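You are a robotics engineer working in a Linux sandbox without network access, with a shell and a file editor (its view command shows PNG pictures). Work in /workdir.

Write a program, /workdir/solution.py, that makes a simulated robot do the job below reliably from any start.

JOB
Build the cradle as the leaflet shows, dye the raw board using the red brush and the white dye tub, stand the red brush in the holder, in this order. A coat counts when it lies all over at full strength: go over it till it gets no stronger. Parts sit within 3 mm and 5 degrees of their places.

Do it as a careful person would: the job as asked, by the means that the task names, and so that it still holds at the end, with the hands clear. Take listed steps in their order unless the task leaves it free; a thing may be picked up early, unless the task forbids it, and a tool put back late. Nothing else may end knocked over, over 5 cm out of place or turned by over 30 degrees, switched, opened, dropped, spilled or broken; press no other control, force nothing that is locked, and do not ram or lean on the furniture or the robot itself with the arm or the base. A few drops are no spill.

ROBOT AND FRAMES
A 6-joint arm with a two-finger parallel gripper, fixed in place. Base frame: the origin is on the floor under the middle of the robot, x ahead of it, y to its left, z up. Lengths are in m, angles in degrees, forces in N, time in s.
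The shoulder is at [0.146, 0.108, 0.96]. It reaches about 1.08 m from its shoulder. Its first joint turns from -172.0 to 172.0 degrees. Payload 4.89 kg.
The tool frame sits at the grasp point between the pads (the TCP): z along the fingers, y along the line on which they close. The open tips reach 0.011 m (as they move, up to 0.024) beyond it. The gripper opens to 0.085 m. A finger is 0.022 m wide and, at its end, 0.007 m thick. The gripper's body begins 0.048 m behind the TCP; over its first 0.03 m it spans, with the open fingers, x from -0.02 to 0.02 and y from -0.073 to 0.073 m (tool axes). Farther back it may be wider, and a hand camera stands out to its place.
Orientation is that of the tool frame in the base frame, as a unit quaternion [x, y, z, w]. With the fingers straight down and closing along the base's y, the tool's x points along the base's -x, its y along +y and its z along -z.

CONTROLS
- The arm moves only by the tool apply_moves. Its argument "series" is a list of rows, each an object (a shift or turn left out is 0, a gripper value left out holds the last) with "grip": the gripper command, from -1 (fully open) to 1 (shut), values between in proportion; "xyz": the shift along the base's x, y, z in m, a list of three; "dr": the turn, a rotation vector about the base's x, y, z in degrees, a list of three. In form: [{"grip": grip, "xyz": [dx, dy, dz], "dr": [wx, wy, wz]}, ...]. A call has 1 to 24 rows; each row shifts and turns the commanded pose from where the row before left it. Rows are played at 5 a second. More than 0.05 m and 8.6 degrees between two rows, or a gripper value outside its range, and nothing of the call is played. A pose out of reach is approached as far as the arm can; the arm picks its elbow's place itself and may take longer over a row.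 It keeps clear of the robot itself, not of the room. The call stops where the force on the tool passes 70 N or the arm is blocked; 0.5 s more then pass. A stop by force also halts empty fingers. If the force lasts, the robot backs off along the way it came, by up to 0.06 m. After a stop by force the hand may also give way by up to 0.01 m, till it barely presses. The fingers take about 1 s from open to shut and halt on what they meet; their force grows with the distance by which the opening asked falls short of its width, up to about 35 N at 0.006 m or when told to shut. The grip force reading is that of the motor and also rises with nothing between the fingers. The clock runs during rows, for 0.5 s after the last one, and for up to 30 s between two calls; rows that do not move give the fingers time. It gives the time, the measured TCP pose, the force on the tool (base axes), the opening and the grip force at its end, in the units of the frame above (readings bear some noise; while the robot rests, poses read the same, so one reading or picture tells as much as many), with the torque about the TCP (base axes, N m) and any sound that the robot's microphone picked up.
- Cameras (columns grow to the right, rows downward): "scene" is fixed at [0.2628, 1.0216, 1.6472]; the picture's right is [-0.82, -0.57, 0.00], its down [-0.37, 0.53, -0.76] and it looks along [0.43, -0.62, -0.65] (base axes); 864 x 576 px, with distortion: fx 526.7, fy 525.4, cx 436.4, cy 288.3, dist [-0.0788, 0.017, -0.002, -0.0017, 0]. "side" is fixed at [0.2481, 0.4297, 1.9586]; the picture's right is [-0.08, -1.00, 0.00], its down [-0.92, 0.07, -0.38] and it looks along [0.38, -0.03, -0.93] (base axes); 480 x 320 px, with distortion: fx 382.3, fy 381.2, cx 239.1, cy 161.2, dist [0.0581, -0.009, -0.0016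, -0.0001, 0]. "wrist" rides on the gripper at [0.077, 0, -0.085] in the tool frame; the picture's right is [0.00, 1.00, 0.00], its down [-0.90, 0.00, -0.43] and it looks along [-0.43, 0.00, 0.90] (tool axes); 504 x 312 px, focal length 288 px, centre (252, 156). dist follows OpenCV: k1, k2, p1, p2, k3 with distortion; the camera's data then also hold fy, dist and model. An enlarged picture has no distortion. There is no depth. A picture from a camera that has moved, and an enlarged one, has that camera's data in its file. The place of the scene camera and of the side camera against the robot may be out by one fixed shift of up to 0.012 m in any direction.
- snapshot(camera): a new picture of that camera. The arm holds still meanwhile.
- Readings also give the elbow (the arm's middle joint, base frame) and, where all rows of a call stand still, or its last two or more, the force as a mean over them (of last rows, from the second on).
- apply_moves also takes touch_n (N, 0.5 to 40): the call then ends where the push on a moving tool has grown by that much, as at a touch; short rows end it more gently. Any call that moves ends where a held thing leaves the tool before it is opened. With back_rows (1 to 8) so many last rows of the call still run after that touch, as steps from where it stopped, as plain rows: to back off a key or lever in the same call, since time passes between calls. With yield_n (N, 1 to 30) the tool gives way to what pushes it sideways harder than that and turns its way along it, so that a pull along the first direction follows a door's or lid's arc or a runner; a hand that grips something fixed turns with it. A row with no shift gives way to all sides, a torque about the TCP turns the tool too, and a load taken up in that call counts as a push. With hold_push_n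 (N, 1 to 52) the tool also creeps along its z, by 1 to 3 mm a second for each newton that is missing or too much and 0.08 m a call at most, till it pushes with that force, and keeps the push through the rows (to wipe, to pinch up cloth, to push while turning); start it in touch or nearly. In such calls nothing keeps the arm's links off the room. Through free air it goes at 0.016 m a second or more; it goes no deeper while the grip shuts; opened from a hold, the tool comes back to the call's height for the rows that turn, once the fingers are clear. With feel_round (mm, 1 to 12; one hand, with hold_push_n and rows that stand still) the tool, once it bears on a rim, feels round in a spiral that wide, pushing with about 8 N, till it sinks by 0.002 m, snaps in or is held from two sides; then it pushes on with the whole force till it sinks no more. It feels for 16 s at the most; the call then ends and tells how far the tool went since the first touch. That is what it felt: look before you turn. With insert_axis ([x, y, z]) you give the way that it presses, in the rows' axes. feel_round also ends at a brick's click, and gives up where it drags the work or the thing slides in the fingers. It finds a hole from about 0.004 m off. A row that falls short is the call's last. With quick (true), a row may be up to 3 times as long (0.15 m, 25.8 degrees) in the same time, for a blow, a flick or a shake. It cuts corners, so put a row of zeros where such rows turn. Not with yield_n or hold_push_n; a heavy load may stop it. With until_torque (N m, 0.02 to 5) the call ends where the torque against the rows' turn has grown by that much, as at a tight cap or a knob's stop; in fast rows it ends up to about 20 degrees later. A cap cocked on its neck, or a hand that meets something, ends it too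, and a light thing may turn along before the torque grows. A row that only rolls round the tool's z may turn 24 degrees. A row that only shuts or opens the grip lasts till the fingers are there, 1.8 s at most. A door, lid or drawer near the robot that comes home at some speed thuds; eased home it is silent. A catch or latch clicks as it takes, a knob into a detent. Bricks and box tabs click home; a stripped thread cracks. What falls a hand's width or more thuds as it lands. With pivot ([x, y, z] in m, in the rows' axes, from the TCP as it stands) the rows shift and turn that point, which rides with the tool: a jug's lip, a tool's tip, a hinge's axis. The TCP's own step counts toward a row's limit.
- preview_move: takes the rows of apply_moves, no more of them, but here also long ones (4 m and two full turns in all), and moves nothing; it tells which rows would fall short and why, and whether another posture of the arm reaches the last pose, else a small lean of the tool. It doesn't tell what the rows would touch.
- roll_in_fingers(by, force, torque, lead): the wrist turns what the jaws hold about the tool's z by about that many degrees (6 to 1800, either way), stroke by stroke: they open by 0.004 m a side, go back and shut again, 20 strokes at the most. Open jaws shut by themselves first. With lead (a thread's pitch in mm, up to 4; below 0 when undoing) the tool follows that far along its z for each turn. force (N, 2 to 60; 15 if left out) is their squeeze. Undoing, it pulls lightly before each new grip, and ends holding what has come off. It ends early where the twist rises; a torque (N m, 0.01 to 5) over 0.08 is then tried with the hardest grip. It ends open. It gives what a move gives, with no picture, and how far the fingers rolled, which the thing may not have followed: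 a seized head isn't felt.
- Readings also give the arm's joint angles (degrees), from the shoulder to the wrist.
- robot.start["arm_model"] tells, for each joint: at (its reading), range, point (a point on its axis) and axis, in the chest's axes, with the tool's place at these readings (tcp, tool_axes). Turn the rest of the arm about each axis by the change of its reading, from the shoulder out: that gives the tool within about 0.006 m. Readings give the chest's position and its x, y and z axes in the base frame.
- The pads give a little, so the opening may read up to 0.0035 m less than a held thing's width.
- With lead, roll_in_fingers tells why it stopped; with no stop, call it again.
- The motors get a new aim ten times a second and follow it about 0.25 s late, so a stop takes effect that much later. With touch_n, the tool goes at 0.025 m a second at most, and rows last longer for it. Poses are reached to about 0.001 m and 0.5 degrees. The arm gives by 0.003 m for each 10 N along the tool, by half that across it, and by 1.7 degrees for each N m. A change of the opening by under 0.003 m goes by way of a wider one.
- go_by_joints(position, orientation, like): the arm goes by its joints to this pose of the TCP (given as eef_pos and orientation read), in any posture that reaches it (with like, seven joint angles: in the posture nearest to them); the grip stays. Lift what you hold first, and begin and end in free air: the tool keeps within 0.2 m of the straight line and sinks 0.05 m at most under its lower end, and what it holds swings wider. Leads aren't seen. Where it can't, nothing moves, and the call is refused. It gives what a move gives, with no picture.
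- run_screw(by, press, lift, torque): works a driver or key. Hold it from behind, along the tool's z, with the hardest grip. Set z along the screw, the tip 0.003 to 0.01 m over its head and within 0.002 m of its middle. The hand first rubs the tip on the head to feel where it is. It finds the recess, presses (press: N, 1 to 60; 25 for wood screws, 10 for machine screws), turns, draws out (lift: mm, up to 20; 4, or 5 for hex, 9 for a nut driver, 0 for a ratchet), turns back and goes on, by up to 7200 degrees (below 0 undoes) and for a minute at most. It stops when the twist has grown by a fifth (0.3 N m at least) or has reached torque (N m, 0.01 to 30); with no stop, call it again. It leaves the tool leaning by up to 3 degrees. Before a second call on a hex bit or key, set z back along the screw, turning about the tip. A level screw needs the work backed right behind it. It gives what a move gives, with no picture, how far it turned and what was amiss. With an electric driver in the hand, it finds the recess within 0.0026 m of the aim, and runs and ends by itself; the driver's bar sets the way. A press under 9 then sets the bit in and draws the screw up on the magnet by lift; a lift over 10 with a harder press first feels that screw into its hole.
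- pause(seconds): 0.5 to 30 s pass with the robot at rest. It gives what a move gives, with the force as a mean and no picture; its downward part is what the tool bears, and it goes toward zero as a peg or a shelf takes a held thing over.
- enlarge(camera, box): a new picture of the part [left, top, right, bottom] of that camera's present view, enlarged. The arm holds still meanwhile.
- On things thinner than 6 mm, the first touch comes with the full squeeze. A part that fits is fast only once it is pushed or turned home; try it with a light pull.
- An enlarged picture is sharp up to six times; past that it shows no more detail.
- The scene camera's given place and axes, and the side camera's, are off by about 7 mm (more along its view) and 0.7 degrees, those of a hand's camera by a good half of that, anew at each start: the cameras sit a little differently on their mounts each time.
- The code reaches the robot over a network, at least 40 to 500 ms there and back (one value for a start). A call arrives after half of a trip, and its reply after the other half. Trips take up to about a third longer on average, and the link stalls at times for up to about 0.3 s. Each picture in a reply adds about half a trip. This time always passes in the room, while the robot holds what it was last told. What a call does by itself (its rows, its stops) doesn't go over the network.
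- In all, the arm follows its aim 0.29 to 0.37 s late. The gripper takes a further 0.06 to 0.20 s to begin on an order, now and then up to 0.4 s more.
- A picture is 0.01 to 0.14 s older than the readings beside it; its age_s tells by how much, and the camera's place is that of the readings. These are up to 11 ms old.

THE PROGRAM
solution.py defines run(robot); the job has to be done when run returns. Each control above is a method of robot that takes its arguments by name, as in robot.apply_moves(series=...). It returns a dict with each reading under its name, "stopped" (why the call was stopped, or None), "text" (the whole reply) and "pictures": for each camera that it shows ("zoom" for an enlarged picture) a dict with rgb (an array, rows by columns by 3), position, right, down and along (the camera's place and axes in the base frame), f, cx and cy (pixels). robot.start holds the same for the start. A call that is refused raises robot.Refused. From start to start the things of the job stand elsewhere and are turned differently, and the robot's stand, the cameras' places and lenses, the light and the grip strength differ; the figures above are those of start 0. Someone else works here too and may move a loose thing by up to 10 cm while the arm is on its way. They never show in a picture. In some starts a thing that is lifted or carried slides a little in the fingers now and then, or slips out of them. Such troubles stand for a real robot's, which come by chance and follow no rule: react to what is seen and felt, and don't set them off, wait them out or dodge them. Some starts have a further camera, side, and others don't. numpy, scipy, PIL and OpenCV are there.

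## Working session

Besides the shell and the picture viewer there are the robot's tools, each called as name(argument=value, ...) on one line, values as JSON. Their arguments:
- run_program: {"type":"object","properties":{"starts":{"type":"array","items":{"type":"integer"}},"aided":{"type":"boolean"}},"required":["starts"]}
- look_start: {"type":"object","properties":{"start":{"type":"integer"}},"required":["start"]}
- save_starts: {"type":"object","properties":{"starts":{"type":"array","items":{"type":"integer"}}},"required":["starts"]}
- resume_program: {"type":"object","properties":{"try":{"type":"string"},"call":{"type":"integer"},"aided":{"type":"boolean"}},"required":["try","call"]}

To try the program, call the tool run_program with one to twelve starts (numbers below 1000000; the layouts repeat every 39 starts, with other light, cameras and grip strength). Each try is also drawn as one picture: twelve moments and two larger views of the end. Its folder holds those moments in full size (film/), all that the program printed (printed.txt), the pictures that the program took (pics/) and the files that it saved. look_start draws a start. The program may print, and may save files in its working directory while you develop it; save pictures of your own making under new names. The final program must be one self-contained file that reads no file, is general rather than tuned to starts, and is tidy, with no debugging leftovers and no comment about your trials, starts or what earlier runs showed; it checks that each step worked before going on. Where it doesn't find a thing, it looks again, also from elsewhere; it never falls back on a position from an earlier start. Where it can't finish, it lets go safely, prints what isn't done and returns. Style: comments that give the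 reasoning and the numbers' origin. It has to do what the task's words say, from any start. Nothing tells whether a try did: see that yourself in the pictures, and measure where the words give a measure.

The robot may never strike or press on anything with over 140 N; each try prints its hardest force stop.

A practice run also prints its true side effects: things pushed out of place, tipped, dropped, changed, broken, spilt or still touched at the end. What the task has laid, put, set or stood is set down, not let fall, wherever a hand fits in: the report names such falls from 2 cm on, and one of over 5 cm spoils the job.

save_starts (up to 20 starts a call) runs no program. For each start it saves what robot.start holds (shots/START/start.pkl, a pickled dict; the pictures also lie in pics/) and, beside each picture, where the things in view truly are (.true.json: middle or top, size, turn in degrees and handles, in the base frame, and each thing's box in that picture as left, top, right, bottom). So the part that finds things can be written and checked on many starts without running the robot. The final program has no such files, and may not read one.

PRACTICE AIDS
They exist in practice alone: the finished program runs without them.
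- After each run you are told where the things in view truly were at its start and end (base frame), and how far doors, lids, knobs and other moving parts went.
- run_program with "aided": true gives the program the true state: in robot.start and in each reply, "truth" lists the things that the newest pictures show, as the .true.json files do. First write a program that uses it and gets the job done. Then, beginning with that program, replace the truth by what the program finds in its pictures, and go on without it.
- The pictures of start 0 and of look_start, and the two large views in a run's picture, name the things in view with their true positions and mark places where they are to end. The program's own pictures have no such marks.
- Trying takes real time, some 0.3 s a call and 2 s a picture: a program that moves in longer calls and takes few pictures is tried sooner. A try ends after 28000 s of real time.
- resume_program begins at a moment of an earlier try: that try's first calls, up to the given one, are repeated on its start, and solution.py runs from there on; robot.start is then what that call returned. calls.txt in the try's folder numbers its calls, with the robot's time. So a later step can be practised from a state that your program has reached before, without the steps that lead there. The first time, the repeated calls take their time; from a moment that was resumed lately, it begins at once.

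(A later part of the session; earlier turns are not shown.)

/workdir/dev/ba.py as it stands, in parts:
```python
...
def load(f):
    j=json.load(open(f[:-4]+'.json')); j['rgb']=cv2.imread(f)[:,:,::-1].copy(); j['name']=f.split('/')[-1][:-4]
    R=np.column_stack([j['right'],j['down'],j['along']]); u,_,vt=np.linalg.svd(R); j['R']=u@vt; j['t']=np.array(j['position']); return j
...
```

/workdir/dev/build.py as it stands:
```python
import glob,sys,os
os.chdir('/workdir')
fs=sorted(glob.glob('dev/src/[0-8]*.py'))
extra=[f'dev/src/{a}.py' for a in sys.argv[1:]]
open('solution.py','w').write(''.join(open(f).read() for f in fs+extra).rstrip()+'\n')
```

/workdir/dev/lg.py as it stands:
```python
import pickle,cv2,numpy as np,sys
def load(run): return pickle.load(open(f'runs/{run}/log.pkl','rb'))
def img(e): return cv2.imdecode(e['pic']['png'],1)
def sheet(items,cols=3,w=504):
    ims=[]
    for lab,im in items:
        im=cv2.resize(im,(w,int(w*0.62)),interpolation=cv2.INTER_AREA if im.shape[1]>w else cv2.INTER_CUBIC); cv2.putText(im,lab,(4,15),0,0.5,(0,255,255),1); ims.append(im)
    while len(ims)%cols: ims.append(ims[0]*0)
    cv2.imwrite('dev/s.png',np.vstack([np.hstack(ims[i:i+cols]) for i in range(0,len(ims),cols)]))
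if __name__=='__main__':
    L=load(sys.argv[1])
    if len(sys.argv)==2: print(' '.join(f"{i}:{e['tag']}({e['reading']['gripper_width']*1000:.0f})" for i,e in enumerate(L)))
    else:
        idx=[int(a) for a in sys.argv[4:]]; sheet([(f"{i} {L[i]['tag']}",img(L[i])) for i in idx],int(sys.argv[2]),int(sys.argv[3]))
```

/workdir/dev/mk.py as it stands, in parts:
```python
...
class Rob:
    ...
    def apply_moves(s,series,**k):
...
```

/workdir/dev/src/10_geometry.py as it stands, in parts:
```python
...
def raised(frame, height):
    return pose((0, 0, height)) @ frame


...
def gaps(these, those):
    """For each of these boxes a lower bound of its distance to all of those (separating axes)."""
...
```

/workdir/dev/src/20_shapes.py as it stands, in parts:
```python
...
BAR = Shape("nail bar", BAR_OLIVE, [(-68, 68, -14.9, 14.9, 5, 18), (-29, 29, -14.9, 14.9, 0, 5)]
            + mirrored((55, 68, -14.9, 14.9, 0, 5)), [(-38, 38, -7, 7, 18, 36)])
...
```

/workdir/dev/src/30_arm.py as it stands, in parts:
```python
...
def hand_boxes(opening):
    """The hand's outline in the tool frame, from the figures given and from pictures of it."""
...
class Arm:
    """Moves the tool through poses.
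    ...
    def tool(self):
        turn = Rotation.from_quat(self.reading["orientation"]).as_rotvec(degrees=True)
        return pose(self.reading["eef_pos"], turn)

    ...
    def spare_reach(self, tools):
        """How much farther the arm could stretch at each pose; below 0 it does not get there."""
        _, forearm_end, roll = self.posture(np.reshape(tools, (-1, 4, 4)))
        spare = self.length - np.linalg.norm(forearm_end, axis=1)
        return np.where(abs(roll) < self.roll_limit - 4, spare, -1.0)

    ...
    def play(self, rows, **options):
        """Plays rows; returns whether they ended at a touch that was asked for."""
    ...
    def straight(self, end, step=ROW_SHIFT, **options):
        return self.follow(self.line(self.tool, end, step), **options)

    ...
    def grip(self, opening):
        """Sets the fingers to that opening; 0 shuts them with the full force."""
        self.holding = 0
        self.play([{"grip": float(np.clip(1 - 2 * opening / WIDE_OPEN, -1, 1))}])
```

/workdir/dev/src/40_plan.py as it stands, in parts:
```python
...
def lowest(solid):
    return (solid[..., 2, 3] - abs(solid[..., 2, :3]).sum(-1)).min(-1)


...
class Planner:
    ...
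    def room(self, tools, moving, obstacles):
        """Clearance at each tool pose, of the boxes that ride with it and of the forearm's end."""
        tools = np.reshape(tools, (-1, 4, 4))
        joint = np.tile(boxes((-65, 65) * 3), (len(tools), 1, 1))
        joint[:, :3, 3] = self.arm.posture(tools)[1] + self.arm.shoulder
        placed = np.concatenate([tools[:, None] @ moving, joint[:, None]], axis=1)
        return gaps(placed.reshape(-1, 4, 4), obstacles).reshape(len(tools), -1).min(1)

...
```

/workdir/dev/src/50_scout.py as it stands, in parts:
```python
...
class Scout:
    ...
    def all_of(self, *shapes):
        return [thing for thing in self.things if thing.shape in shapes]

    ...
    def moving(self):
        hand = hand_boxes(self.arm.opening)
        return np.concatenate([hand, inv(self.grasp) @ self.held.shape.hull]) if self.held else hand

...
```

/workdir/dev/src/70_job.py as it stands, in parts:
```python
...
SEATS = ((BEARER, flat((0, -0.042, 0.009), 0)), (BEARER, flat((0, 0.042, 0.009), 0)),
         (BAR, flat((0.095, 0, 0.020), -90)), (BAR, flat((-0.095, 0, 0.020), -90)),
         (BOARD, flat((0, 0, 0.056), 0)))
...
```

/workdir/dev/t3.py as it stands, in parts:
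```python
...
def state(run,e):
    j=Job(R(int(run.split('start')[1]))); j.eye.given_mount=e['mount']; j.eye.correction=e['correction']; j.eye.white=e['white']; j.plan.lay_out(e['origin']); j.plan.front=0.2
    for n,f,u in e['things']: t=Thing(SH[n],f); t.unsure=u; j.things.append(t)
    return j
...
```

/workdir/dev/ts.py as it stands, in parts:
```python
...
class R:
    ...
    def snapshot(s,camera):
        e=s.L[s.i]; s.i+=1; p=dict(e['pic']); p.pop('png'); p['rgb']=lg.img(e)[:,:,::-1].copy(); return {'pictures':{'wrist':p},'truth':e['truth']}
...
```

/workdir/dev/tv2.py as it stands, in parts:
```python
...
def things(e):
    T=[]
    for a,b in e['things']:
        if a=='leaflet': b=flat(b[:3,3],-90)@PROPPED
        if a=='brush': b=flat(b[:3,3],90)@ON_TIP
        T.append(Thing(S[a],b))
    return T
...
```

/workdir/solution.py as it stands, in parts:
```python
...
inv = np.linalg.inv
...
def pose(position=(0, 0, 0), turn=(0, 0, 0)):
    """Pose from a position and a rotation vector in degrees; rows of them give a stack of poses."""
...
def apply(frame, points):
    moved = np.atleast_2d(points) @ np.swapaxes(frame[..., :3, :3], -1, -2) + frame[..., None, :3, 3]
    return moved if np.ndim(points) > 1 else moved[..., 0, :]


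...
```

View /workdir/dev/s.png

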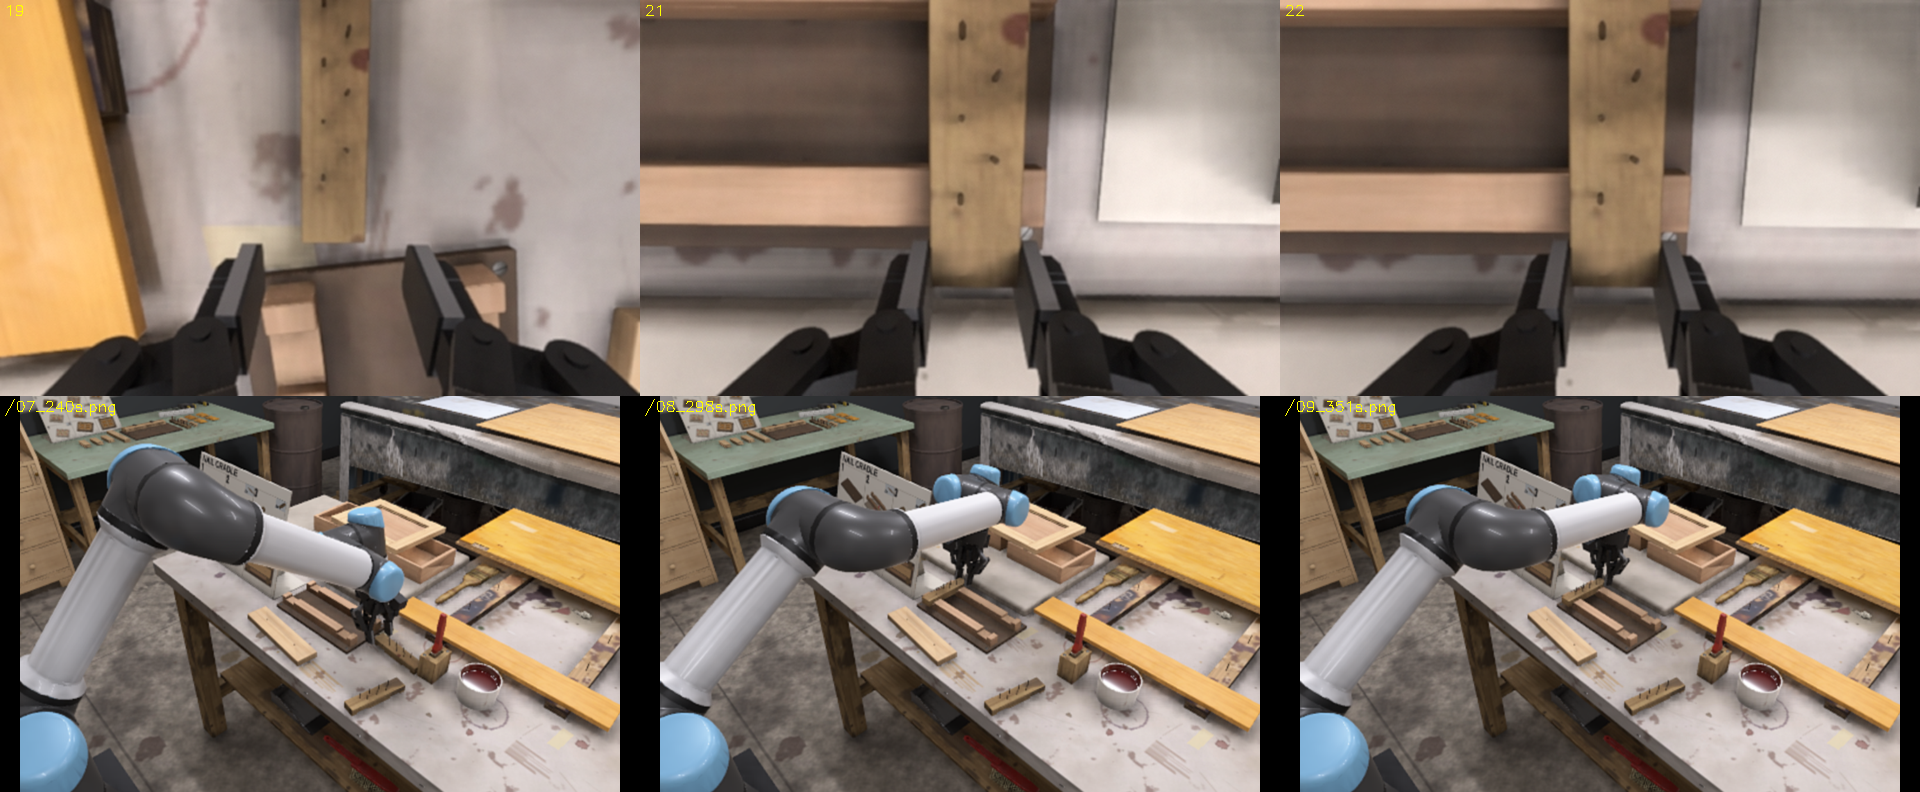

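```bash
cd /workdir && cat dev/src/30_arm.py; cat > dev/t45.py <<'EOF'
import sys; sys.path[:0]=['.','dev']
from t3 import *
run='054_start1020'; L=lg.load(run); e=L[22]
j=state(run,e); j.plan.front=0.19; j.arm.reading=e['reading']
bar=min(j.all_of(BAR),key=lambda b:np.linalg.norm(b.place-j.arm.tool[:3,3])); j.held=bar; j.grasp=e['held'][1]
print(j.arm.tool.round(3),e['reading']['joint angles'],j.arm.opening)
goal=j.plan.origin@SEATS[2][1]; tool=goal@j.grasp
for o in (0.03,0.04):
  print([ (t.shape.name,round(gaps(tool@hand_boxes(o),t.hull).min()*1000,1)) for t in j.things], (lowest(tool@hand_boxes(o))-j.plan.bench)*1000)
for up in (0,0.02,0.04,0.06,0.1,0.2):
    T=raised(j.arm.tool,up); print(up,[ (t.shape.name,round(j.plan.room(T,j.moving(),t.hull)[0]*1000,1)) for t in j.things[:2]],j.arm.spare_reach(T))
EOF
python3 dev/t45.py
```

```text
# ---------------------------------------------------------------- the arm
DOWN = pose(turn=(0, 180, 0))  # fingers down, closing along y, camera on the robot's side
WIDE_OPEN = 0.085
ROW_SHIFT, ROW_TURN = 0.04, 7.5  # per row, under the limits of 0.05 m and 8.6 degrees


def fingertip(opening):
    """How far the tips reach past the TCP: they swing on links 57 mm long, from 11 to 24 mm."""
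    link = 0.05715
    return 0.024 - link + np.sqrt(link ** 2 - (opening / 2 - 0.0055) ** 2)


def hand_boxes(opening):
    """The hand's outline in the tool frame, from the figures given and from pictures of it."""
    half, tip = opening / 2 / MM, fingertip(opening) / MM
    spans = [(-20, 20, -45, 45, -100, -48), (-40, 40, -40, 40, -300, -78),  # palm, body and wrist
             (-57, 99, -15, 15, -135, -82)]  # camera, its strut and the plug opposite
    # Each finger hangs on a slanting link, 16 mm thick, from its heel up to the knuckle.
    heel, knuckle = np.array([half + 25, tip - 51]), np.array([57 + 0.17 * half, -63 - 0.55 * half])
    slant = np.degrees(np.arctan2(knuckle[0] - heel[0], heel[1] - knuckle[1]))
    length = np.linalg.norm(knuckle - heel)
    side = np.concatenate([
        boxes((-11, 11, half, half + 8, tip - 11, tip), (-11, 11, half, half + 14, tip - 42, tip - 11),
              (-19, 19, half, half + 22, -50, tip - 42), (-15, 15, 0, knuckle[0] + 6, -100, knuckle[1])),
        pose((0, *heel * MM), (slant, 0, 0)) @ boxes((-15, 15, -8, 8, -length - 6, 6))])
    return np.concatenate([boxes(*spans), side, flat((0, 0, 0), 180) @ side])


class Arm:
    """Moves the tool through poses.

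    The tool drifts a few millimetres off its commanded pose as it travels, but its reading is true.
    So every move starts from the reading, and fine work goes in short steps that each correct the last.
    """

    def __init__(self, robot):
        self.robot = robot
        self.reading = robot.start
        self.last = self.tool  # where the latest call began
        self.holding = 0  # the width of what is held
        model = robot.start["arm_model"]
        point, axis = np.array(model["point"]), np.array(model["axis"])

        def link(a, b):
            return np.linalg.norm(np.cross(point[b] - point[a], axis[1]))

        self.shoulder = point[0] + robot.start["chest position"]
        self.length = link(1, 3) + link(3, 4)
        self.side_offset = (point[5] - point[0]) @ axis[1]
        self.wrist_offset = (point[5] - point[6]) @ axis[5]
        self.hand_length = (model["tcp"] - point[5]) @ axis[6]
        self.roll_limit = model["range"][6][1]

    @property
    def tool(self):
        turn = Rotation.from_quat(self.reading["orientation"]).as_rotvec(degrees=True)
        return pose(self.reading["eef_pos"], turn)

    @property
    def opening(self):
        return self.reading["gripper_width"]

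    @property
    def force(self):
        """The force on the tool; the mean over a call's still rows has half the noise of one reading."""
        return np.array(self.reading.get("mean force", self.reading["ft_force"]))

    def posture(self, tools):
        """Shoulder heading, forearm end and wrist roll for tool poses, in closed form."""
        centre = tools[:, :3, 3] - self.hand_length * tools[:, :3, 2] - self.shoulder
        distance = np.hypot(centre[:, 0], centre[:, 1])
        heading = (np.arctan2(centre[:, 1], centre[:, 0])
                   - np.arcsin(np.minimum(self.side_offset / distance, 1)))
        left = np.column_stack([-np.sin(heading), np.cos(heading), 0 * heading])
        outward = unit(np.cross(tools[:, :3, 2], left))
        forearm_end = centre - self.wrist_offset * outward - self.side_offset * left
        roll = np.arctan2((outward * tools[:, :3, 1]).sum(1), -(outward * tools[:, :3, 0]).sum(1))
        return np.degrees(heading), forearm_end, np.degrees(roll)

    def spare_reach(self, tools):
        """How much farther the arm could stretch at each pose; below 0 it does not get there."""
        _, forearm_end, roll = self.posture(np.reshape(tools, (-1, 4, 4)))
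        spare = self.length - np.linalg.norm(forearm_end, axis=1)
        return np.where(abs(roll) < self.roll_limit - 4, spare, -1.0)

    def line(self, start, end, step=ROW_SHIFT):
        """Poses on a straight line, a row apart, turning the way that the last joint allows."""
        ends = np.array([start, end])
        heading, _, roll = self.posture(ends)
        # The turn is split into a yaw and a lean, so that what is held level stays level.
        # The yaw is unwrapped by the joint's angle.
        spin = Rotation.from_matrix((ends @ DOWN)[:, :3, :3])
        quat = spin.as_quat()
        yaw = np.degrees(2 * np.arctan2(quat[:, 2], quat[:, 3]))
        yaw = heading - roll + wrap(yaw - heading + roll)
        lean = (Rotation.from_euler("z", -yaw[:, None], degrees=True) * spin).as_rotvec(degrees=True)
        angle = abs(yaw[1] - yaw[0]) + np.linalg.norm(lean[1] - lean[0])
        shift = end[:3, 3] - start[:3, 3]
        rows = int(np.ceil(max(np.linalg.norm(shift) / step, angle / ROW_TURN, 1)))
        s = np.arange(1, rows + 1)[:, None] / rows
        return list(flat(start[:3, 3] + s * shift, yaw[0] + s[:, 0] * (yaw[1] - yaw[0]))
                    @ pose(turn=lean[0] + s * (lean[1] - lean[0])) @ DOWN)

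    def play(self, rows, **options):
        """Plays rows; returns whether they ended at a touch that was asked for."""
        self.last = self.tool
        self.reading = self.robot.apply_moves(series=rows, **options)
        stop = self.reading["stopped"] or ""
        touched = "as much as was asked" in stop
        if stop and not touched:
            self.reading = self.robot.pause(seconds=1)  # lets the fingers close up if they are empty
        if self.opening < self.holding - 0.006:
            self.holding = 0
            raise Trouble("it slipped out of the fingers")
        if stop and not touched:
            raise Trouble(f"the arm was stopped: {stop}")
        return touched

    def follow(self, path, **options):
        """Runs through the poses; returns whether that ended at a touch."""
        while len(path):
            stretch = [self.tool] + self.line(self.tool, path[0], 0.048) + list(path[1:])
            stretch, path = stretch[:23], stretch[23:]
            rows = [{"xyz": (b[:3, 3] - a[:3, 3]).tolist(), "dr": turn_of(b @ inv(a)).tolist()}
                    for a, b in zip(stretch, stretch[1:])]
            if self.play(rows + [{}, {}], **options):  # the still rows let it come to rest
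                return True
            if "out of reach" in self.reading["text"] and np.linalg.norm((stretch[-1] - self.tool)[:3, 3]) > 0.015:
                raise NoWay("the arm fell short of its aim")
        return False

    def straight(self, end, step=ROW_SHIFT, **options):
        return self.follow(self.line(self.tool, end, step), **options)

    def settle(self, target, within=0.0007):
        """Corrects the pose till it is that close to the target; each move jitters by 0.4 mm."""
        for _ in range(4):
            off = target @ inv(self.tool)
            if abs(target - self.tool)[:3, 3].max() < within and np.linalg.norm(turn_of(off)) < 0.25:
                break
            self.straight(target)

    def creep(self, target, step, touch):
        """Goes to the target in corrected steps; returns whether it touched something on the way."""
        return any(self.straight(waypoint, touch_n=touch) for waypoint in self.line(self.tool, target, step))

    def grip(self, opening):
        """Sets the fingers to that opening; 0 shuts them with the full force."""
        self.holding = 0
        self.play([{"grip": float(np.clip(1 - 2 * opening / WIDE_OPEN, -1, 1))}])


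[[-0.967  0.004 -0.254  0.82 ]
 [ 0.004  1.    -0.001  0.234]
 [ 0.254 -0.002 -0.967  0.872]
 [ 0.     0.     0.     1.   ]] [6.9, 57.7, 0.0, 40.5, 83.6, 88.3, 6.8] 0.0301
[('plate', np.float64(9.4)), ('leaflet', np.float64(21.7)), ('holder', np.float64(309.7)), ('red brush', np.float64(324.7)), ('white dye tub', np.float64(388.1)), ('board', np.float64(99.4)), ('bearer', np.float64(-1.3)), ('bearer', np.float64(81.3)), ('nail bar', np.float64(264.7)), ('nail bar', np.float64(-0.2))] 25.65625710321251
[('plate', np.float64(10.5)), ('leaflet', np.float64(21.7)), ('holder', np.float64(309.1)), ('red brush', np.float64(324.1)), ('white dye tub', np.float64(387.6)), ('board', np.float64(99.4)), ('bearer', np.float64(-0.2)), ('bearer', np.float64(81.5)), ('nail bar', np.float64(264.1)), ('nail bar', np.float64(4.8))] 26.690861205510785
0 [('plate', np.float64(22.9)), ('leaflet', np.float64(22.1))] [0.0507866]
0.02 [('plate', np.float64(38.2)), ('leaflet', np.float64(19.6))] [0.04607777]
0.04 [('plate', np.float64(57.9)), ('leaflet', np.float64(17.5))] [0.04088199]
0.06 [('plate', np.float64(77.9)), ('leaflet', np.float64(14.0))] [0.03520895]
0.1 [('plate', np.float64(117.9)), ('leaflet', np.float64(3.7))] [0.02247287]
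0.2 [('plate', np.float64(217.9)), ('leaflet', np.float64(20.1))] [-0.01694452]
```

```bash
cd /workdir && grep -n -A32 "t=289.8" runs/054_start1026/log.txt | cut -c1-130; sed -n 75,120p runs/054_start1026/log.txt | cut -c1-150; python3 dev/lg.py 054_start1026 | cut -c1-900
```

```text
44:take nail bar t=289.8 cost 0.8 roll 0 w 0.030 at [-0.  0. 26.] z [-0.  0. -1.]
45-   sight #29/1 q0.97 nail bar err [-1.   0.3 -0. ] yaw 0.3
46-   sight #30/1 q0.97 nail bar err [-1.   0.2 -0. ] yaw 0.3
47-Setback: it slipped out of the fingers
48-find_again nail bar [ 0.746 -0.188  0.816] # 31
49-   sight #33/3 q0.09 nail bar NONE nail bar err [ -53.9  -81.9 -170.9] yaw 47.2 tilt 0/47
50-   sight #36/3 q0.13 nail bar NONE nail bar err [  -7.9 -118.9 -159.9] yaw -35.8 tilt 0/39
51-Setback: did not find the nail bar again
52-find_again white dye tub [0.767 0.267 0.8  ] # 58
53-   sight #60/3 q0.82 white dye tub err [ 0.2  0.1 -0. ]
54-   found q0.82 [0.768 0.265 0.8  ] white dye tub err [ 0.2  0.1 -0. ]
55-find_again nail bar [ 0.746 -0.188  0.816] # 61
56-   sight #63/3 q0.06 nail bar NONE nail bar err [ -53.9  -82.9 -169.9] yaw 48.2 tilt 0/47
57-   sight #66/3 q0.09 nail bar NONE nail bar err [  -9.9 -116.9 -159.9] yaw -35.8 tilt 0/39
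58-Setback: did not find the nail bar again
59-find_again white dye tub [0.768 0.265 0.8  ] # 88
60-   sight #90/3 q0.84 white dye tub err [ 0.2  0.2 -0. ]
61-   found q0.84 [0.768 0.265 0.8  ] white dye tub err [ 0.1  0.2 -0. ]
62-find_again nail bar [ 0.746 -0.188  0.816] # 91
63-   sight #93/3 q0.06 nail bar NONE nail bar err [ -55.9  -81.9 -169.9] yaw 48.2 tilt 0/46
64-   sight #96/3 q0.13 nail bar NONE nail bar err [ -10.9 -117.9 -159.9] yaw -35.8 tilt 0/38
65-Setback: did not find the nail bar again
66-find_again white dye tub [0.768 0.265 0.8  ] # 115
67-   sight #117/3 q0.83 white dye tub err [ 0.1  0.1 -0. ]
68-   found q0.83 [0.768 0.265 0.8  ] white dye tub err [ 0.1  0.1 -0. ]
69-find_again nail bar [ 0.746 -0.188  0.816] # 118
70-   sight #120/3 q0.28 nail bar NONE nail bar err [ -52.9  -81.9 -168.9] yaw 48.2 tilt 0/46
71-   sight #126/3 q0.11 nail bar NONE nail bar err [ -10.9 -115.9 -158.9] yaw -35.8 tilt 0/38
72-Setback: did not find the nail bar again
73-find_again white dye tub [0.768 0.265 0.8  ] # 145
74-   sight #147/3 q0.86 white dye tub err [ 0.1  0.1 -0. ]
75-   found q0.86 [0.768 0.265 0.8  ] white dye tub err [ 0.1  0.1 -0. ]
76-find_again nail bar [ 0.746 -0.188  0.816] # 148
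   found q0.86 [0.768 0.265 0.8  ] white dye tub err [ 0.1  0.1 -0. ]
find_again nail bar [ 0.746 -0.188  0.816] # 148
   sight #150/3 q0.06 nail bar NONE nail bar err [ -55.9  -80.9 -168.9] yaw 48.2 tilt 0/46
   sight #153/3 q0.30 nail bar NONE nail bar err [-14.9 -34.9  19.1] yaw -125.8 tilt 0/90
   found q0.82 [ 0.773 -0.165  0.815] nail bar err [-1.2  0.3 -0.1] yaw -179.9 tilt 90/90
   staged 5.0 [-356.  114.   68.]
take nail bar t=942.7 cost 5.0 roll 0 w 0.018 at [-70. -13.   9.] z [ 0.49  0.51 -0.71]
   sight #154/1 q0.92 nail bar err [-1.1  0.2 -0.1] yaw -179.8 tilt 90/90
   sight #155/1 q0.88 nail bar err [-1.2  0.1 -0.1] yaw -179.7 tilt 90/90
   hold #156 q0.87 moved [-0.6 -2.3 -0.6] [-0.1  0.2 -1.4] nail bar err [-0.9 -1.2  2.2] yaw -141.5 tilt 90/90
Setback: it slipped out of the fingers
find_again nail bar [ 0.808 -0.165  0.884] # 157
   sight #159/3 q0.13 nail bar NONE nail bar err [-11.    0.1  68.8] yaw 178.0 tilt 90/90
   found q0.86 [ 0.818 -0.165  0.815] nail bar err [-0.9  0.4 -0.1] yaw -180.0 tilt 90/90
   staged 5.7 [-356.   84.   68.]
take nail bar t=1004.0 cost 5.7 roll 0 w 0.018 at [-72. -10.   9.] z [ 0.58  0.64 -0.5 ]
   sight #160/1 q0.91 nail bar err [-0.9 -0.1 -0.1] yaw 180.0 tilt 90/90
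   sight #161/1 q0.86 nail bar err [-1.  -0.4 -0.1] yaw 180.0 tilt 90/90
   hold #162 q0.83 moved [-0.5  0.4 -0.6] [0.1 0.1 0.2] nail bar err [-0.9 -1.   0.3] yaw -76.9 tilt 90/90
   hold #163 q0.87 moved [ 1.5 -0.2 -0. ] [-0.1  0.1  0.3] nail bar err [ 0.3  0.2 -0.3] yaw -166.3 tilt 90/90
   pressed left 0.2 off [-0.2 -0.2] F [ 0.46 -0.66  3.85]
   seat True left 0.2 F [ 0.46 -0.66  3.85]
   sight #164/1 q0.83 nail bar err [-0.8 -0.2 -0. ] yaw 52.6 tilt 90/90
take nail bar t=1073.8 cost 1.4 roll 0 w 0.030 at [-7.  0. 29.] z [ 0.61 -0.62 -0.5 ]
   sight #165/1 q0.89 nail bar err [-0.9 -0.2 -0. ] yaw 52.9 tilt 90/90
   sight #166/1 q0.89 nail bar err [-1.2  0.2 -0. ] yaw 52.5 tilt 90/90
   hold #167 q0.94 moved [ 0.8  1.  -0.2] [-0.1 -0.1 -0.8] nail bar err [-1.5  0.4 -1.1] yaw -85.6 tilt 90/90
   hold #168 q0.96 moved [-1.5 -1.6 -2.9] [ 0.  -0.1  0.4] nail bar err [-1.3 -0.2  0.2] yaw 0.2
   pressed left 4.1 off [ 0.2 -0. ] F [0.99 1.57 6.48]
   felt False at [-2.1 -0.6  0.5] in 76s F [11.5  5.3  3.1]
   seat False left 4.6 F [11.5  5.3  3.1]
   hold #169 q0.97 moved [ 1.2  0.1 -3.7] [ 0.2 -4.4  0. ] nail bar err [-1.4 -0.2  0.4] yaw -0.6 tilt 4/4
   pressed left 0.8 off [0.3 0.3] F [ 1.51 -0.76  3.57]
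   seat True left 0.8 F [ 1.51 -0.76  3.57]
   sight #170/1 q0.82 nail bar err [ 0.3 -0.5 -0. ] yaw 0.1
take board t=1245.4 cost 0.6 roll 0 w 0.056 at [ 1.  0. 23.] z [ 0.03 -0.08 -1.  ]
   sight #171/1 q0.97 board err [-0.6  0.   0.3] yaw -0.2
   sight #172/1 q0.96 board err [-0.6  0.   0.3] yaw -0.2
   hold #173 q0.99 moved [ 0.1  0.8 -0.2] [ 0.  -0.2  0.1] board err [-0.6 -0.3  0.1] yaw -0.2
   hold #174 q0.80 moved [ 0.  -0.1 -0.3] [-0. -0.  0.] board err [-0.6 -0.6  0. ] yaw -0.0
   pressed left -0.2 off [0.2 0.3] F [-2.08  1.32  3.09]
   seat True left -0.2 F [-2.08  1.32  3.09]
   sight #175/1 q0.90 board err [-0.9  0.2  0.3] yaw -0.0
   sight #176/1 q0.92 white dye tub err [ 0.3  0.2 -0. ]
   sight #179/3 q0.62 red brush err [-0.2 -0.3 -0.9]
take red brush t=1325.1 cost 0.3 roll 0 w 0.012 at [50. -2.  6.] z [ 0.43  0.01 -0.9 ]
0:sweep(85) 1:sweep(85) 2:sweep(85) 3:calibrate(85) 4:calibrate(85) 5:calibrate(85) 6:calibrate(85) 7:calibrate(85) 8:take(44) 9:take(44) 10:measure_hold(24) 11:measure_hold(24) 12:deliver(44) 13:take(44) 14:take(44) 15:measure_hold(24) 16:nearby(85) 17:nearby(85) 18:nearby(85) 19:take(64) 20:take(64) 21:measure_hold(24) 22:measure_hold(24) 23:deliver(64) 24:take(70) 25:take(70) 26:measure_hold(30) 27:measure_hold(30) 28:deliver(40) 29:take(70) 30:take(70) 31:nearby(85) 32:nearby(85) 33:nearby(85) 34:nearby(85) 35:nearby(85) 36:nearby(85) 37:sweep(85) 38:sweep(85) 39:sweep(85) 40:examined(85) 41:examined(85) 42:examined(85) 43:sweep(85) 44:sweep(85) 45:sweep(85) 46:sweep(85) 47:skim(85) 48:skim(85) 49:skim(85) 50:skim(85) 51:skim(85) 52:skim(85) 53:skim(85) 54:skim(85) 55:examined(85) 56:examined(85) 57:examined(85) 58:nearby(85) 59:nearby(85) 60:nearby(85) 61:nearby(85) 62:nearby(85) 63
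```

```bash
cd /workdir && python3 - <<'EOF'
import sys; sys.path[:0]=['.','dev']
import lg,cv2,glob
from solution import *
L=lg.load('054_start1026')
F=sorted(glob.glob('runs/054_start1026/film/*')); print([f[-12:] for f in F])
lg.sheet([(str(i),lg.img(L[i])) for i in (30,31,37)]+[(f[-12:],cv2.imread(f)) for f in F[3:6]],3,640)
for i in (30,31,33,37):
    e=L[i]; r=e['reading']; T=pose(r['eef_pos'],Rotation.from_quat(r['orientation']).as_rotvec(degrees=True))
    print(i,r['ft_force'],r['clock'],[(apply(inv(T),np.array(x['centre']))*1000).round() for x in e['truth'] if 'nail bar' in x['name']])
EOF
awk '$2>300 && $2<335' runs/054_start1026/calls.txt | tr '\n' ';'
```

```text
['lm/00_0s.png', 'm/01_63s.png', '/02_102s.png', '/03_172s.png', '/04_243s.png', '/05_383s.png', '/06_539s.png', '/07_798s.png', '/08_938s.png', '09_1157s.png', '10_1353s.png', '11_1637s.png']
30 [0.3, 0.4, -1.2] 298.4 [array([-2., -1., 58.]), array([-439., -240.,   38.])]
31 [-1.1, -0.6, -0.1] 328.1 [array([  0., -43.,  18.]), array([ 40., 409., 484.])]
33 [-0.1, -0.7, -0.5] 335.6 [array([  1., -43.,  18.]), array([-331.,  181., -160.])]
37 [0.2, -0.4, -0.5] 363.6 [array([  1., -44.,  18.]), array([-233.,  483.,  492.])]
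160 300.1 s apply_moves;161 302.0 s apply_moves;162 303.9 s apply_moves;163 305.8 s apply_moves;164 307.1 s apply_moves;165 308.9 s apply_moves;166 310.6 s apply_moves;167 312.4 s apply_moves;168 313.8 s apply_moves;169 318.2 s apply_moves;170 320.5 s apply_moves;171 326.1 s apply_moves;172 328.1 s apply_moves;173 328.2 s snapshot;174 331.7 s apply_moves;175 331.9 s snapshot;
```

View /workdir/dev/s.png

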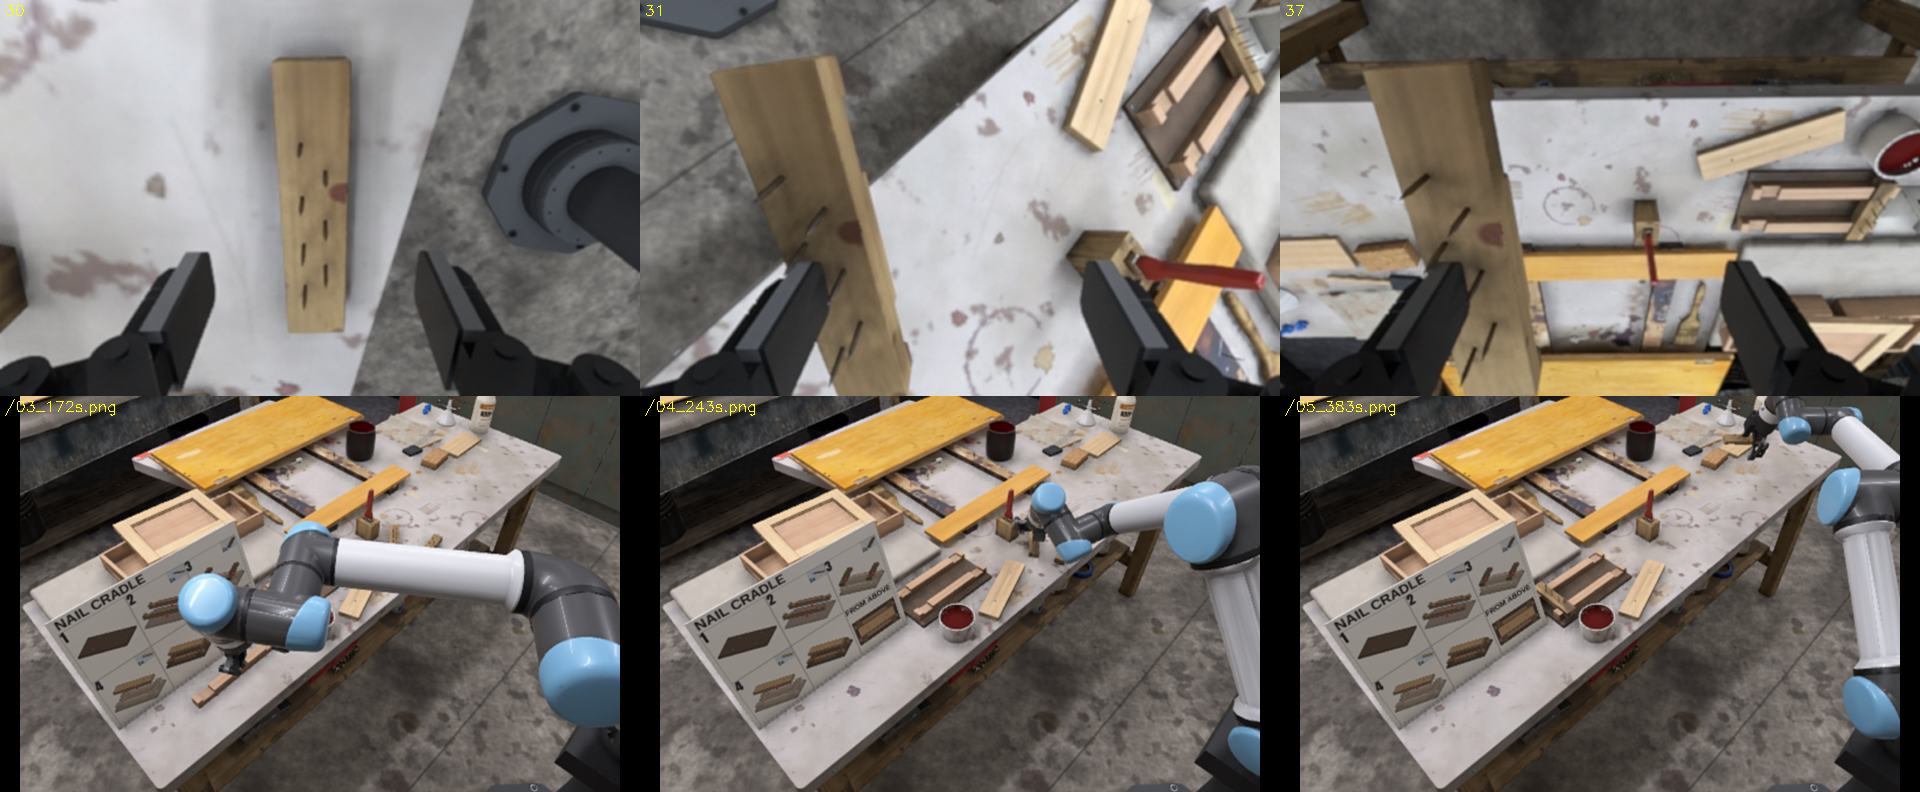

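```bash
cd /workdir && cat > dev/src/97_hang.py <<'EOF'


def run(robot):
    ims=[]
    def show(tag,r):
        print(tag,r['eef_pos'],r['gripper_width'],r['grasp_force'],r['ft_force'],r['stopped'])
        im=robot.snapshot(camera='wrist')['pictures']['wrist']['rgb'][:,:,::-1].copy(); cv2.putText(im,tag,(4,15),0,0.5,(0,255,255),1); ims.append(im)
        return r
    r=show('start',robot.start)
    r=show('open10',robot.apply_moves(series=[{'grip':1-2*(r['gripper_width']+0.01)/0.085}]))
    r=show('up20',robot.apply_moves(series=[{'xyz':[0,0,0.02]},{},{}],touch_n=15))
    r=show('up80',robot.apply_moves(series=[{'xyz':[0,0,0.03]}]*2+[{},{}],touch_n=15))
    cv2.imwrite('o.png',np.hstack(ims))
EOF
python3 dev/build.py 97_hang
```

```text
(no output)
```

resume_program(try="054_start1026", call=167)

```text
start 1026: the program ran to its end; ended at 320 s after 7 calls; force stops 0; side effects: none; picture: runs/055_start1026/film.png
truly, at the start (base frame, m): notched bearer middle [0.754, 0.478, 0.812], turned -97.0 degrees; short nail bar middle [0.748, -0.188, 0.818], turned 10.0 degrees; notched bearer middle [0.815, 0.482, 0.812], turned -87.0 degrees; short nail bar middle [0.846, -0.145, 0.818], turned -142.0 degrees; raw board middle [0.78, 0.075, 0.808], turned -69.0 degrees; red brush middle [0.928, -0.115, 0.886], turned -90.0 degrees; white dye tub middle [0.768, 0.265, 0.828], turned 169.0 degrees; holder top [0.928, -0.115, 0.804], turned -90.0 degrees
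truly, at the end (base frame, m): notched bearer middle [0.947, 0.19, 0.821], turned -90.0 degrees; short nail bar middle [0.758, -0.185, 0.818], turned 15.0 degrees; notched bearer middle [0.863, 0.19, 0.821], turned -90.0 degrees; short nail bar middle [0.905, 0.285, 0.838], turned -90.0 degrees; raw board middle [0.78, 0.075, 0.808], turned -69.0 degrees; red brush middle [0.928, -0.115, 0.886], turned -90.0 degrees; white dye tub middle [0.768, 0.265, 0.828], turned 169.0 degrees; holder top [0.928, -0.115, 0.804], turned -90.0 degrees; dyed maple slat middle [1.06, -0.195, 0.828], turned -89.0 degrees
start [0.7456, -0.1872, 0.8491] 0.01 22.8 [0.8, -1.0, 0.4] None
open10 [0.7455, -0.1873, 0.8491] 0.0205 0.0 [0.3, 0.0, -0.6] None
up20 [0.7466, -0.1871, 0.8687] 0.0205 0.0 [-0.3, -0.5, -0.5] None
up80 [0.7467, -0.1859, 0.9276] 0.0205 0.1 [-0.4, 1.1, 0.6] None
```

View /workdir/runs/055_start1026/o.png

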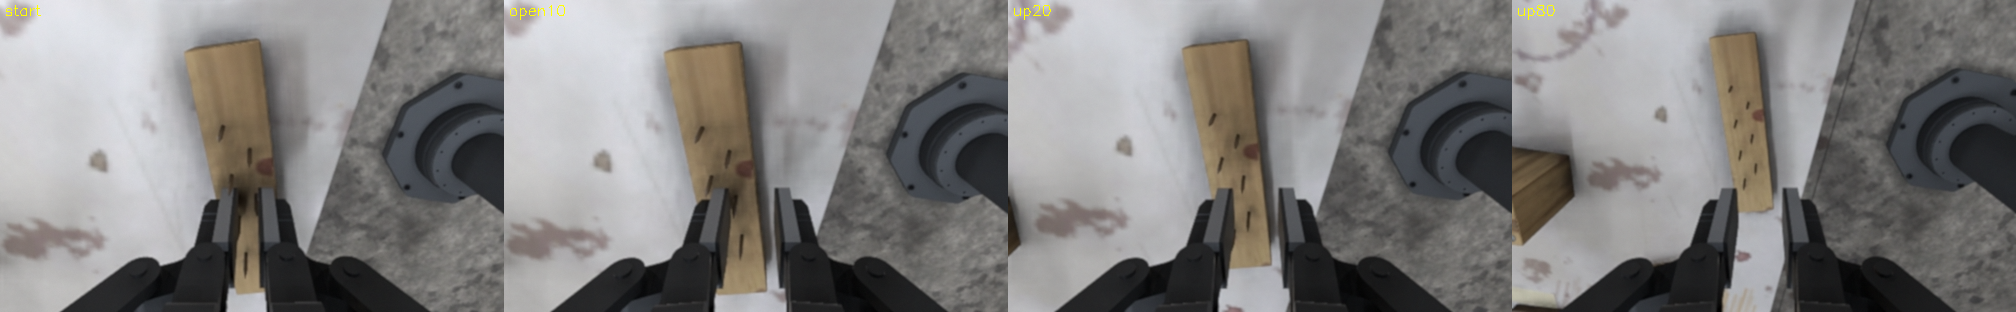

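```bash
cd /workdir && cat > dev/src/97_hang.py <<'EOF'


def run(robot):
    ims=[]; arm=Arm(robot)
    def show(tag):
        r=robot.snapshot(camera='wrist'); T=arm.tool
        b=min([x for x in r['truth'] if 'nail bar' in x['name']],key=lambda x:np.linalg.norm(T[:3,3]-x['centre']))
        print(tag,r['eef_pos'],r['gripper_width'],arm.force,arm.reading['stopped'],(apply(inv(T),np.array(b['centre']))*1000).round(),b['centre'],b['tilt'])
        im=r['pictures']['wrist']['rgb'][:,:,::-1].copy(); cv2.putText(im,tag,(4,15),0,0.5,(0,255,255),1); ims.append(im)
    show('start')
    arm.straight(raised(arm.tool,-0.065),touch_n=3); show('low')
    for k in range(3):
        arm.play([{'xyz':[0,0,0.02]},{'xyz':[0,0,-0.02]}]*4+[{}],quick=True); show('shake z')
    for k in range(3):
        arm.play([{'dr':[0,0,20]},{'dr':[0,0,-20]}]*6+[{}],quick=True); show('shake yaw')
    o=arm.opening
    for k in range(2):
        arm.grip(0); show('shut'); arm.grip(o); show('open')
    cv2.imwrite('o.png',np.hstack([ims[i] for i in (0,1,-2,-1)]))
EOF
python3 dev/build.py 97_hang
```

```text
(no output)
```

resume_program(try="054_start1026", call=169, aided=true)

```text
start 1026: the program crashed; ended at 318 s after 1 calls; force stops 0; side effects: np strip0 is still touched; picture: runs/056_start1026/film.png
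truly, at the start (base frame, m): notched bearer middle [0.754, 0.478, 0.812], turned -97.0 degrees; short nail bar middle [0.748, -0.188, 0.818], turned 10.0 degrees; notched bearer middle [0.815, 0.482, 0.812], turned -87.0 degrees; short nail bar middle [0.846, -0.145, 0.818], turned -142.0 degrees; raw board middle [0.78, 0.075, 0.808], turned -69.0 degrees; red brush middle [0.928, -0.115, 0.886], turned -90.0 degrees; white dye tub middle [0.768, 0.265, 0.828], turned 169.0 degrees; holder top [0.928, -0.115, 0.804], turned -90.0 degrees
truly, at the end (base frame, m): notched bearer middle [0.947, 0.19, 0.821], turned -90.0 degrees; short nail bar middle [0.757, -0.186, 0.898], turned 18.0 degrees; notched bearer middle [0.863, 0.19, 0.821], turned -90.0 degrees; short nail bar middle [0.905, 0.285, 0.838], turned -90.0 degrees; raw board middle [0.78, 0.075, 0.808], turned -69.0 degrees; red brush middle [0.928, -0.115, 0.886], turned -90.0 degrees; white dye tub middle [0.768, 0.265, 0.828], turned 169.0 degrees; holder top [0.928, -0.115, 0.804], turned -90.0 degrees; dyed maple slat middle [1.06, -0.195, 0.828], turned -89.0 degrees
Traceback (most recent call last):
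  File "solution.py", line 1804, in run
    show('start')
    ~~~~^^^^^^^^^
  File "solution.py", line 1802, in show
    print(tag,r['eef_pos'],r['gripper_width'],arm.force,arm.reading['stopped'],(apply(inv(T),np.array(b['centre']))*1000).round(),b['centre'],b['tilt'])
              ~^^^^^^^^^^^
KeyError: 'eef_pos'
```

```bash
cd /workdir && sed -i "s/r\['eef_pos'\],r\['gripper_width'\]/T[:3,3],arm.opening/" dev/src/97_hang.py && python3 dev/build.py 97_hang
```

```text
(no output)
```

resume_program(try="054_start1026", call=169, aided=true)

```text
start 1026: the program ran to its end; ended at 348 s after 23 calls; force stops 0; side effects: none; picture: runs/057_start1026/film.png
truly, at the start (base frame, m): notched bearer middle [0.754, 0.478, 0.812], turned -97.0 degrees; short nail bar middle [0.748, -0.188, 0.818], turned 10.0 degrees; notched bearer middle [0.815, 0.482, 0.812], turned -87.0 degrees; short nail bar middle [0.846, -0.145, 0.818], turned -142.0 degrees; raw board middle [0.78, 0.075, 0.808], turned -69.0 degrees; red brush middle [0.928, -0.115, 0.886], turned -90.0 degrees; white dye tub middle [0.768, 0.265, 0.828], turned 169.0 degrees; holder top [0.928, -0.115, 0.804], turned -90.0 degrees
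truly, at the end (base frame, m): notched bearer middle [0.947, 0.19, 0.821], turned -90.0 degrees; short nail bar middle [0.751, -0.186, 0.818], turned 11.0 degrees; notched bearer middle [0.863, 0.19, 0.821], turned -90.0 degrees; short nail bar middle [0.905, 0.285, 0.838], turned -90.0 degrees; raw board middle [0.78, 0.075, 0.808], turned -69.0 degrees; red brush middle [0.928, -0.115, 0.886], turned -90.0 degrees; white dye tub middle [0.768, 0.265, 0.828], turned 169.0 degrees; holder top [0.928, -0.115, 0.804], turned -90.0 degrees; dyed maple slat middle [1.06, -0.195, 0.828], turned -89.0 degrees
start [ 0.7465 -0.1872  0.9293] 0.0204 [-0.05  0.05 -0.62] None [  1. -11.  31.] [0.757, -0.186, 0.898] 0
low [ 0.7471 -0.1864  0.8628] 0.0204 [ 0.29  0.08 -0.67] None [  0. -10.  31.] [0.757, -0.185, 0.832] 0
shake z [ 0.7474 -0.1866  0.8643] 0.0204 [ 0.1  0.6 -2.4] None [  0. -11.  31.] [0.758, -0.185, 0.833] 0
shake z [ 0.7465 -0.1879  0.863 ] 0.0204 [ 0.3  0.6 -0.4] None [  0. -11.  31.] [0.757, -0.186, 0.832] 0
shake z [ 0.7475 -0.1861  0.8633] 0.0204 [ 0.7 -0.2 -1. ] None [  1. -11.  30.] [0.758, -0.185, 0.833] 0
shake yaw [ 0.7464 -0.1875  0.8631] 0.0204 [-0.2 -0.4 -0.5] None [  0. -11.  31.] [0.757, -0.186, 0.832] 0
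shake yaw [ 0.7466 -0.1868  0.863 ] 0.0204 [-0.1  0.1 -0.1] None [ -0. -10.  31.] [0.757, -0.185, 0.832] 0
shake yaw [ 0.7467 -0.1868  0.8632] 0.0204 [ 0.3  0.1 -0.8] None [  0. -10.  30.] [0.757, -0.185, 0.833] 1
shut [ 0.7467 -0.1868  0.863 ] 0.0025 [-0.16  0.01 -0.18] None [-1. -5. 31.] [0.752, -0.185, 0.832] 1
open [ 0.7467 -0.1868  0.863 ] 0.0201 [ 0.36 -0.07 -0.16] None [ 0. -4. 45.] [0.751, -0.186, 0.818] 0
shut [ 0.7467 -0.1868  0.863 ] 0.0001 [0.06 0.24 0.07] None [ 0. -4. 45.] [0.751, -0.186, 0.818] 0
open [ 0.7467 -0.1868  0.863 ] 0.02 [0.09 0.05 0.1 ] None [ 0. -4. 45.] [0.751, -0.186, 0.818] 0
```

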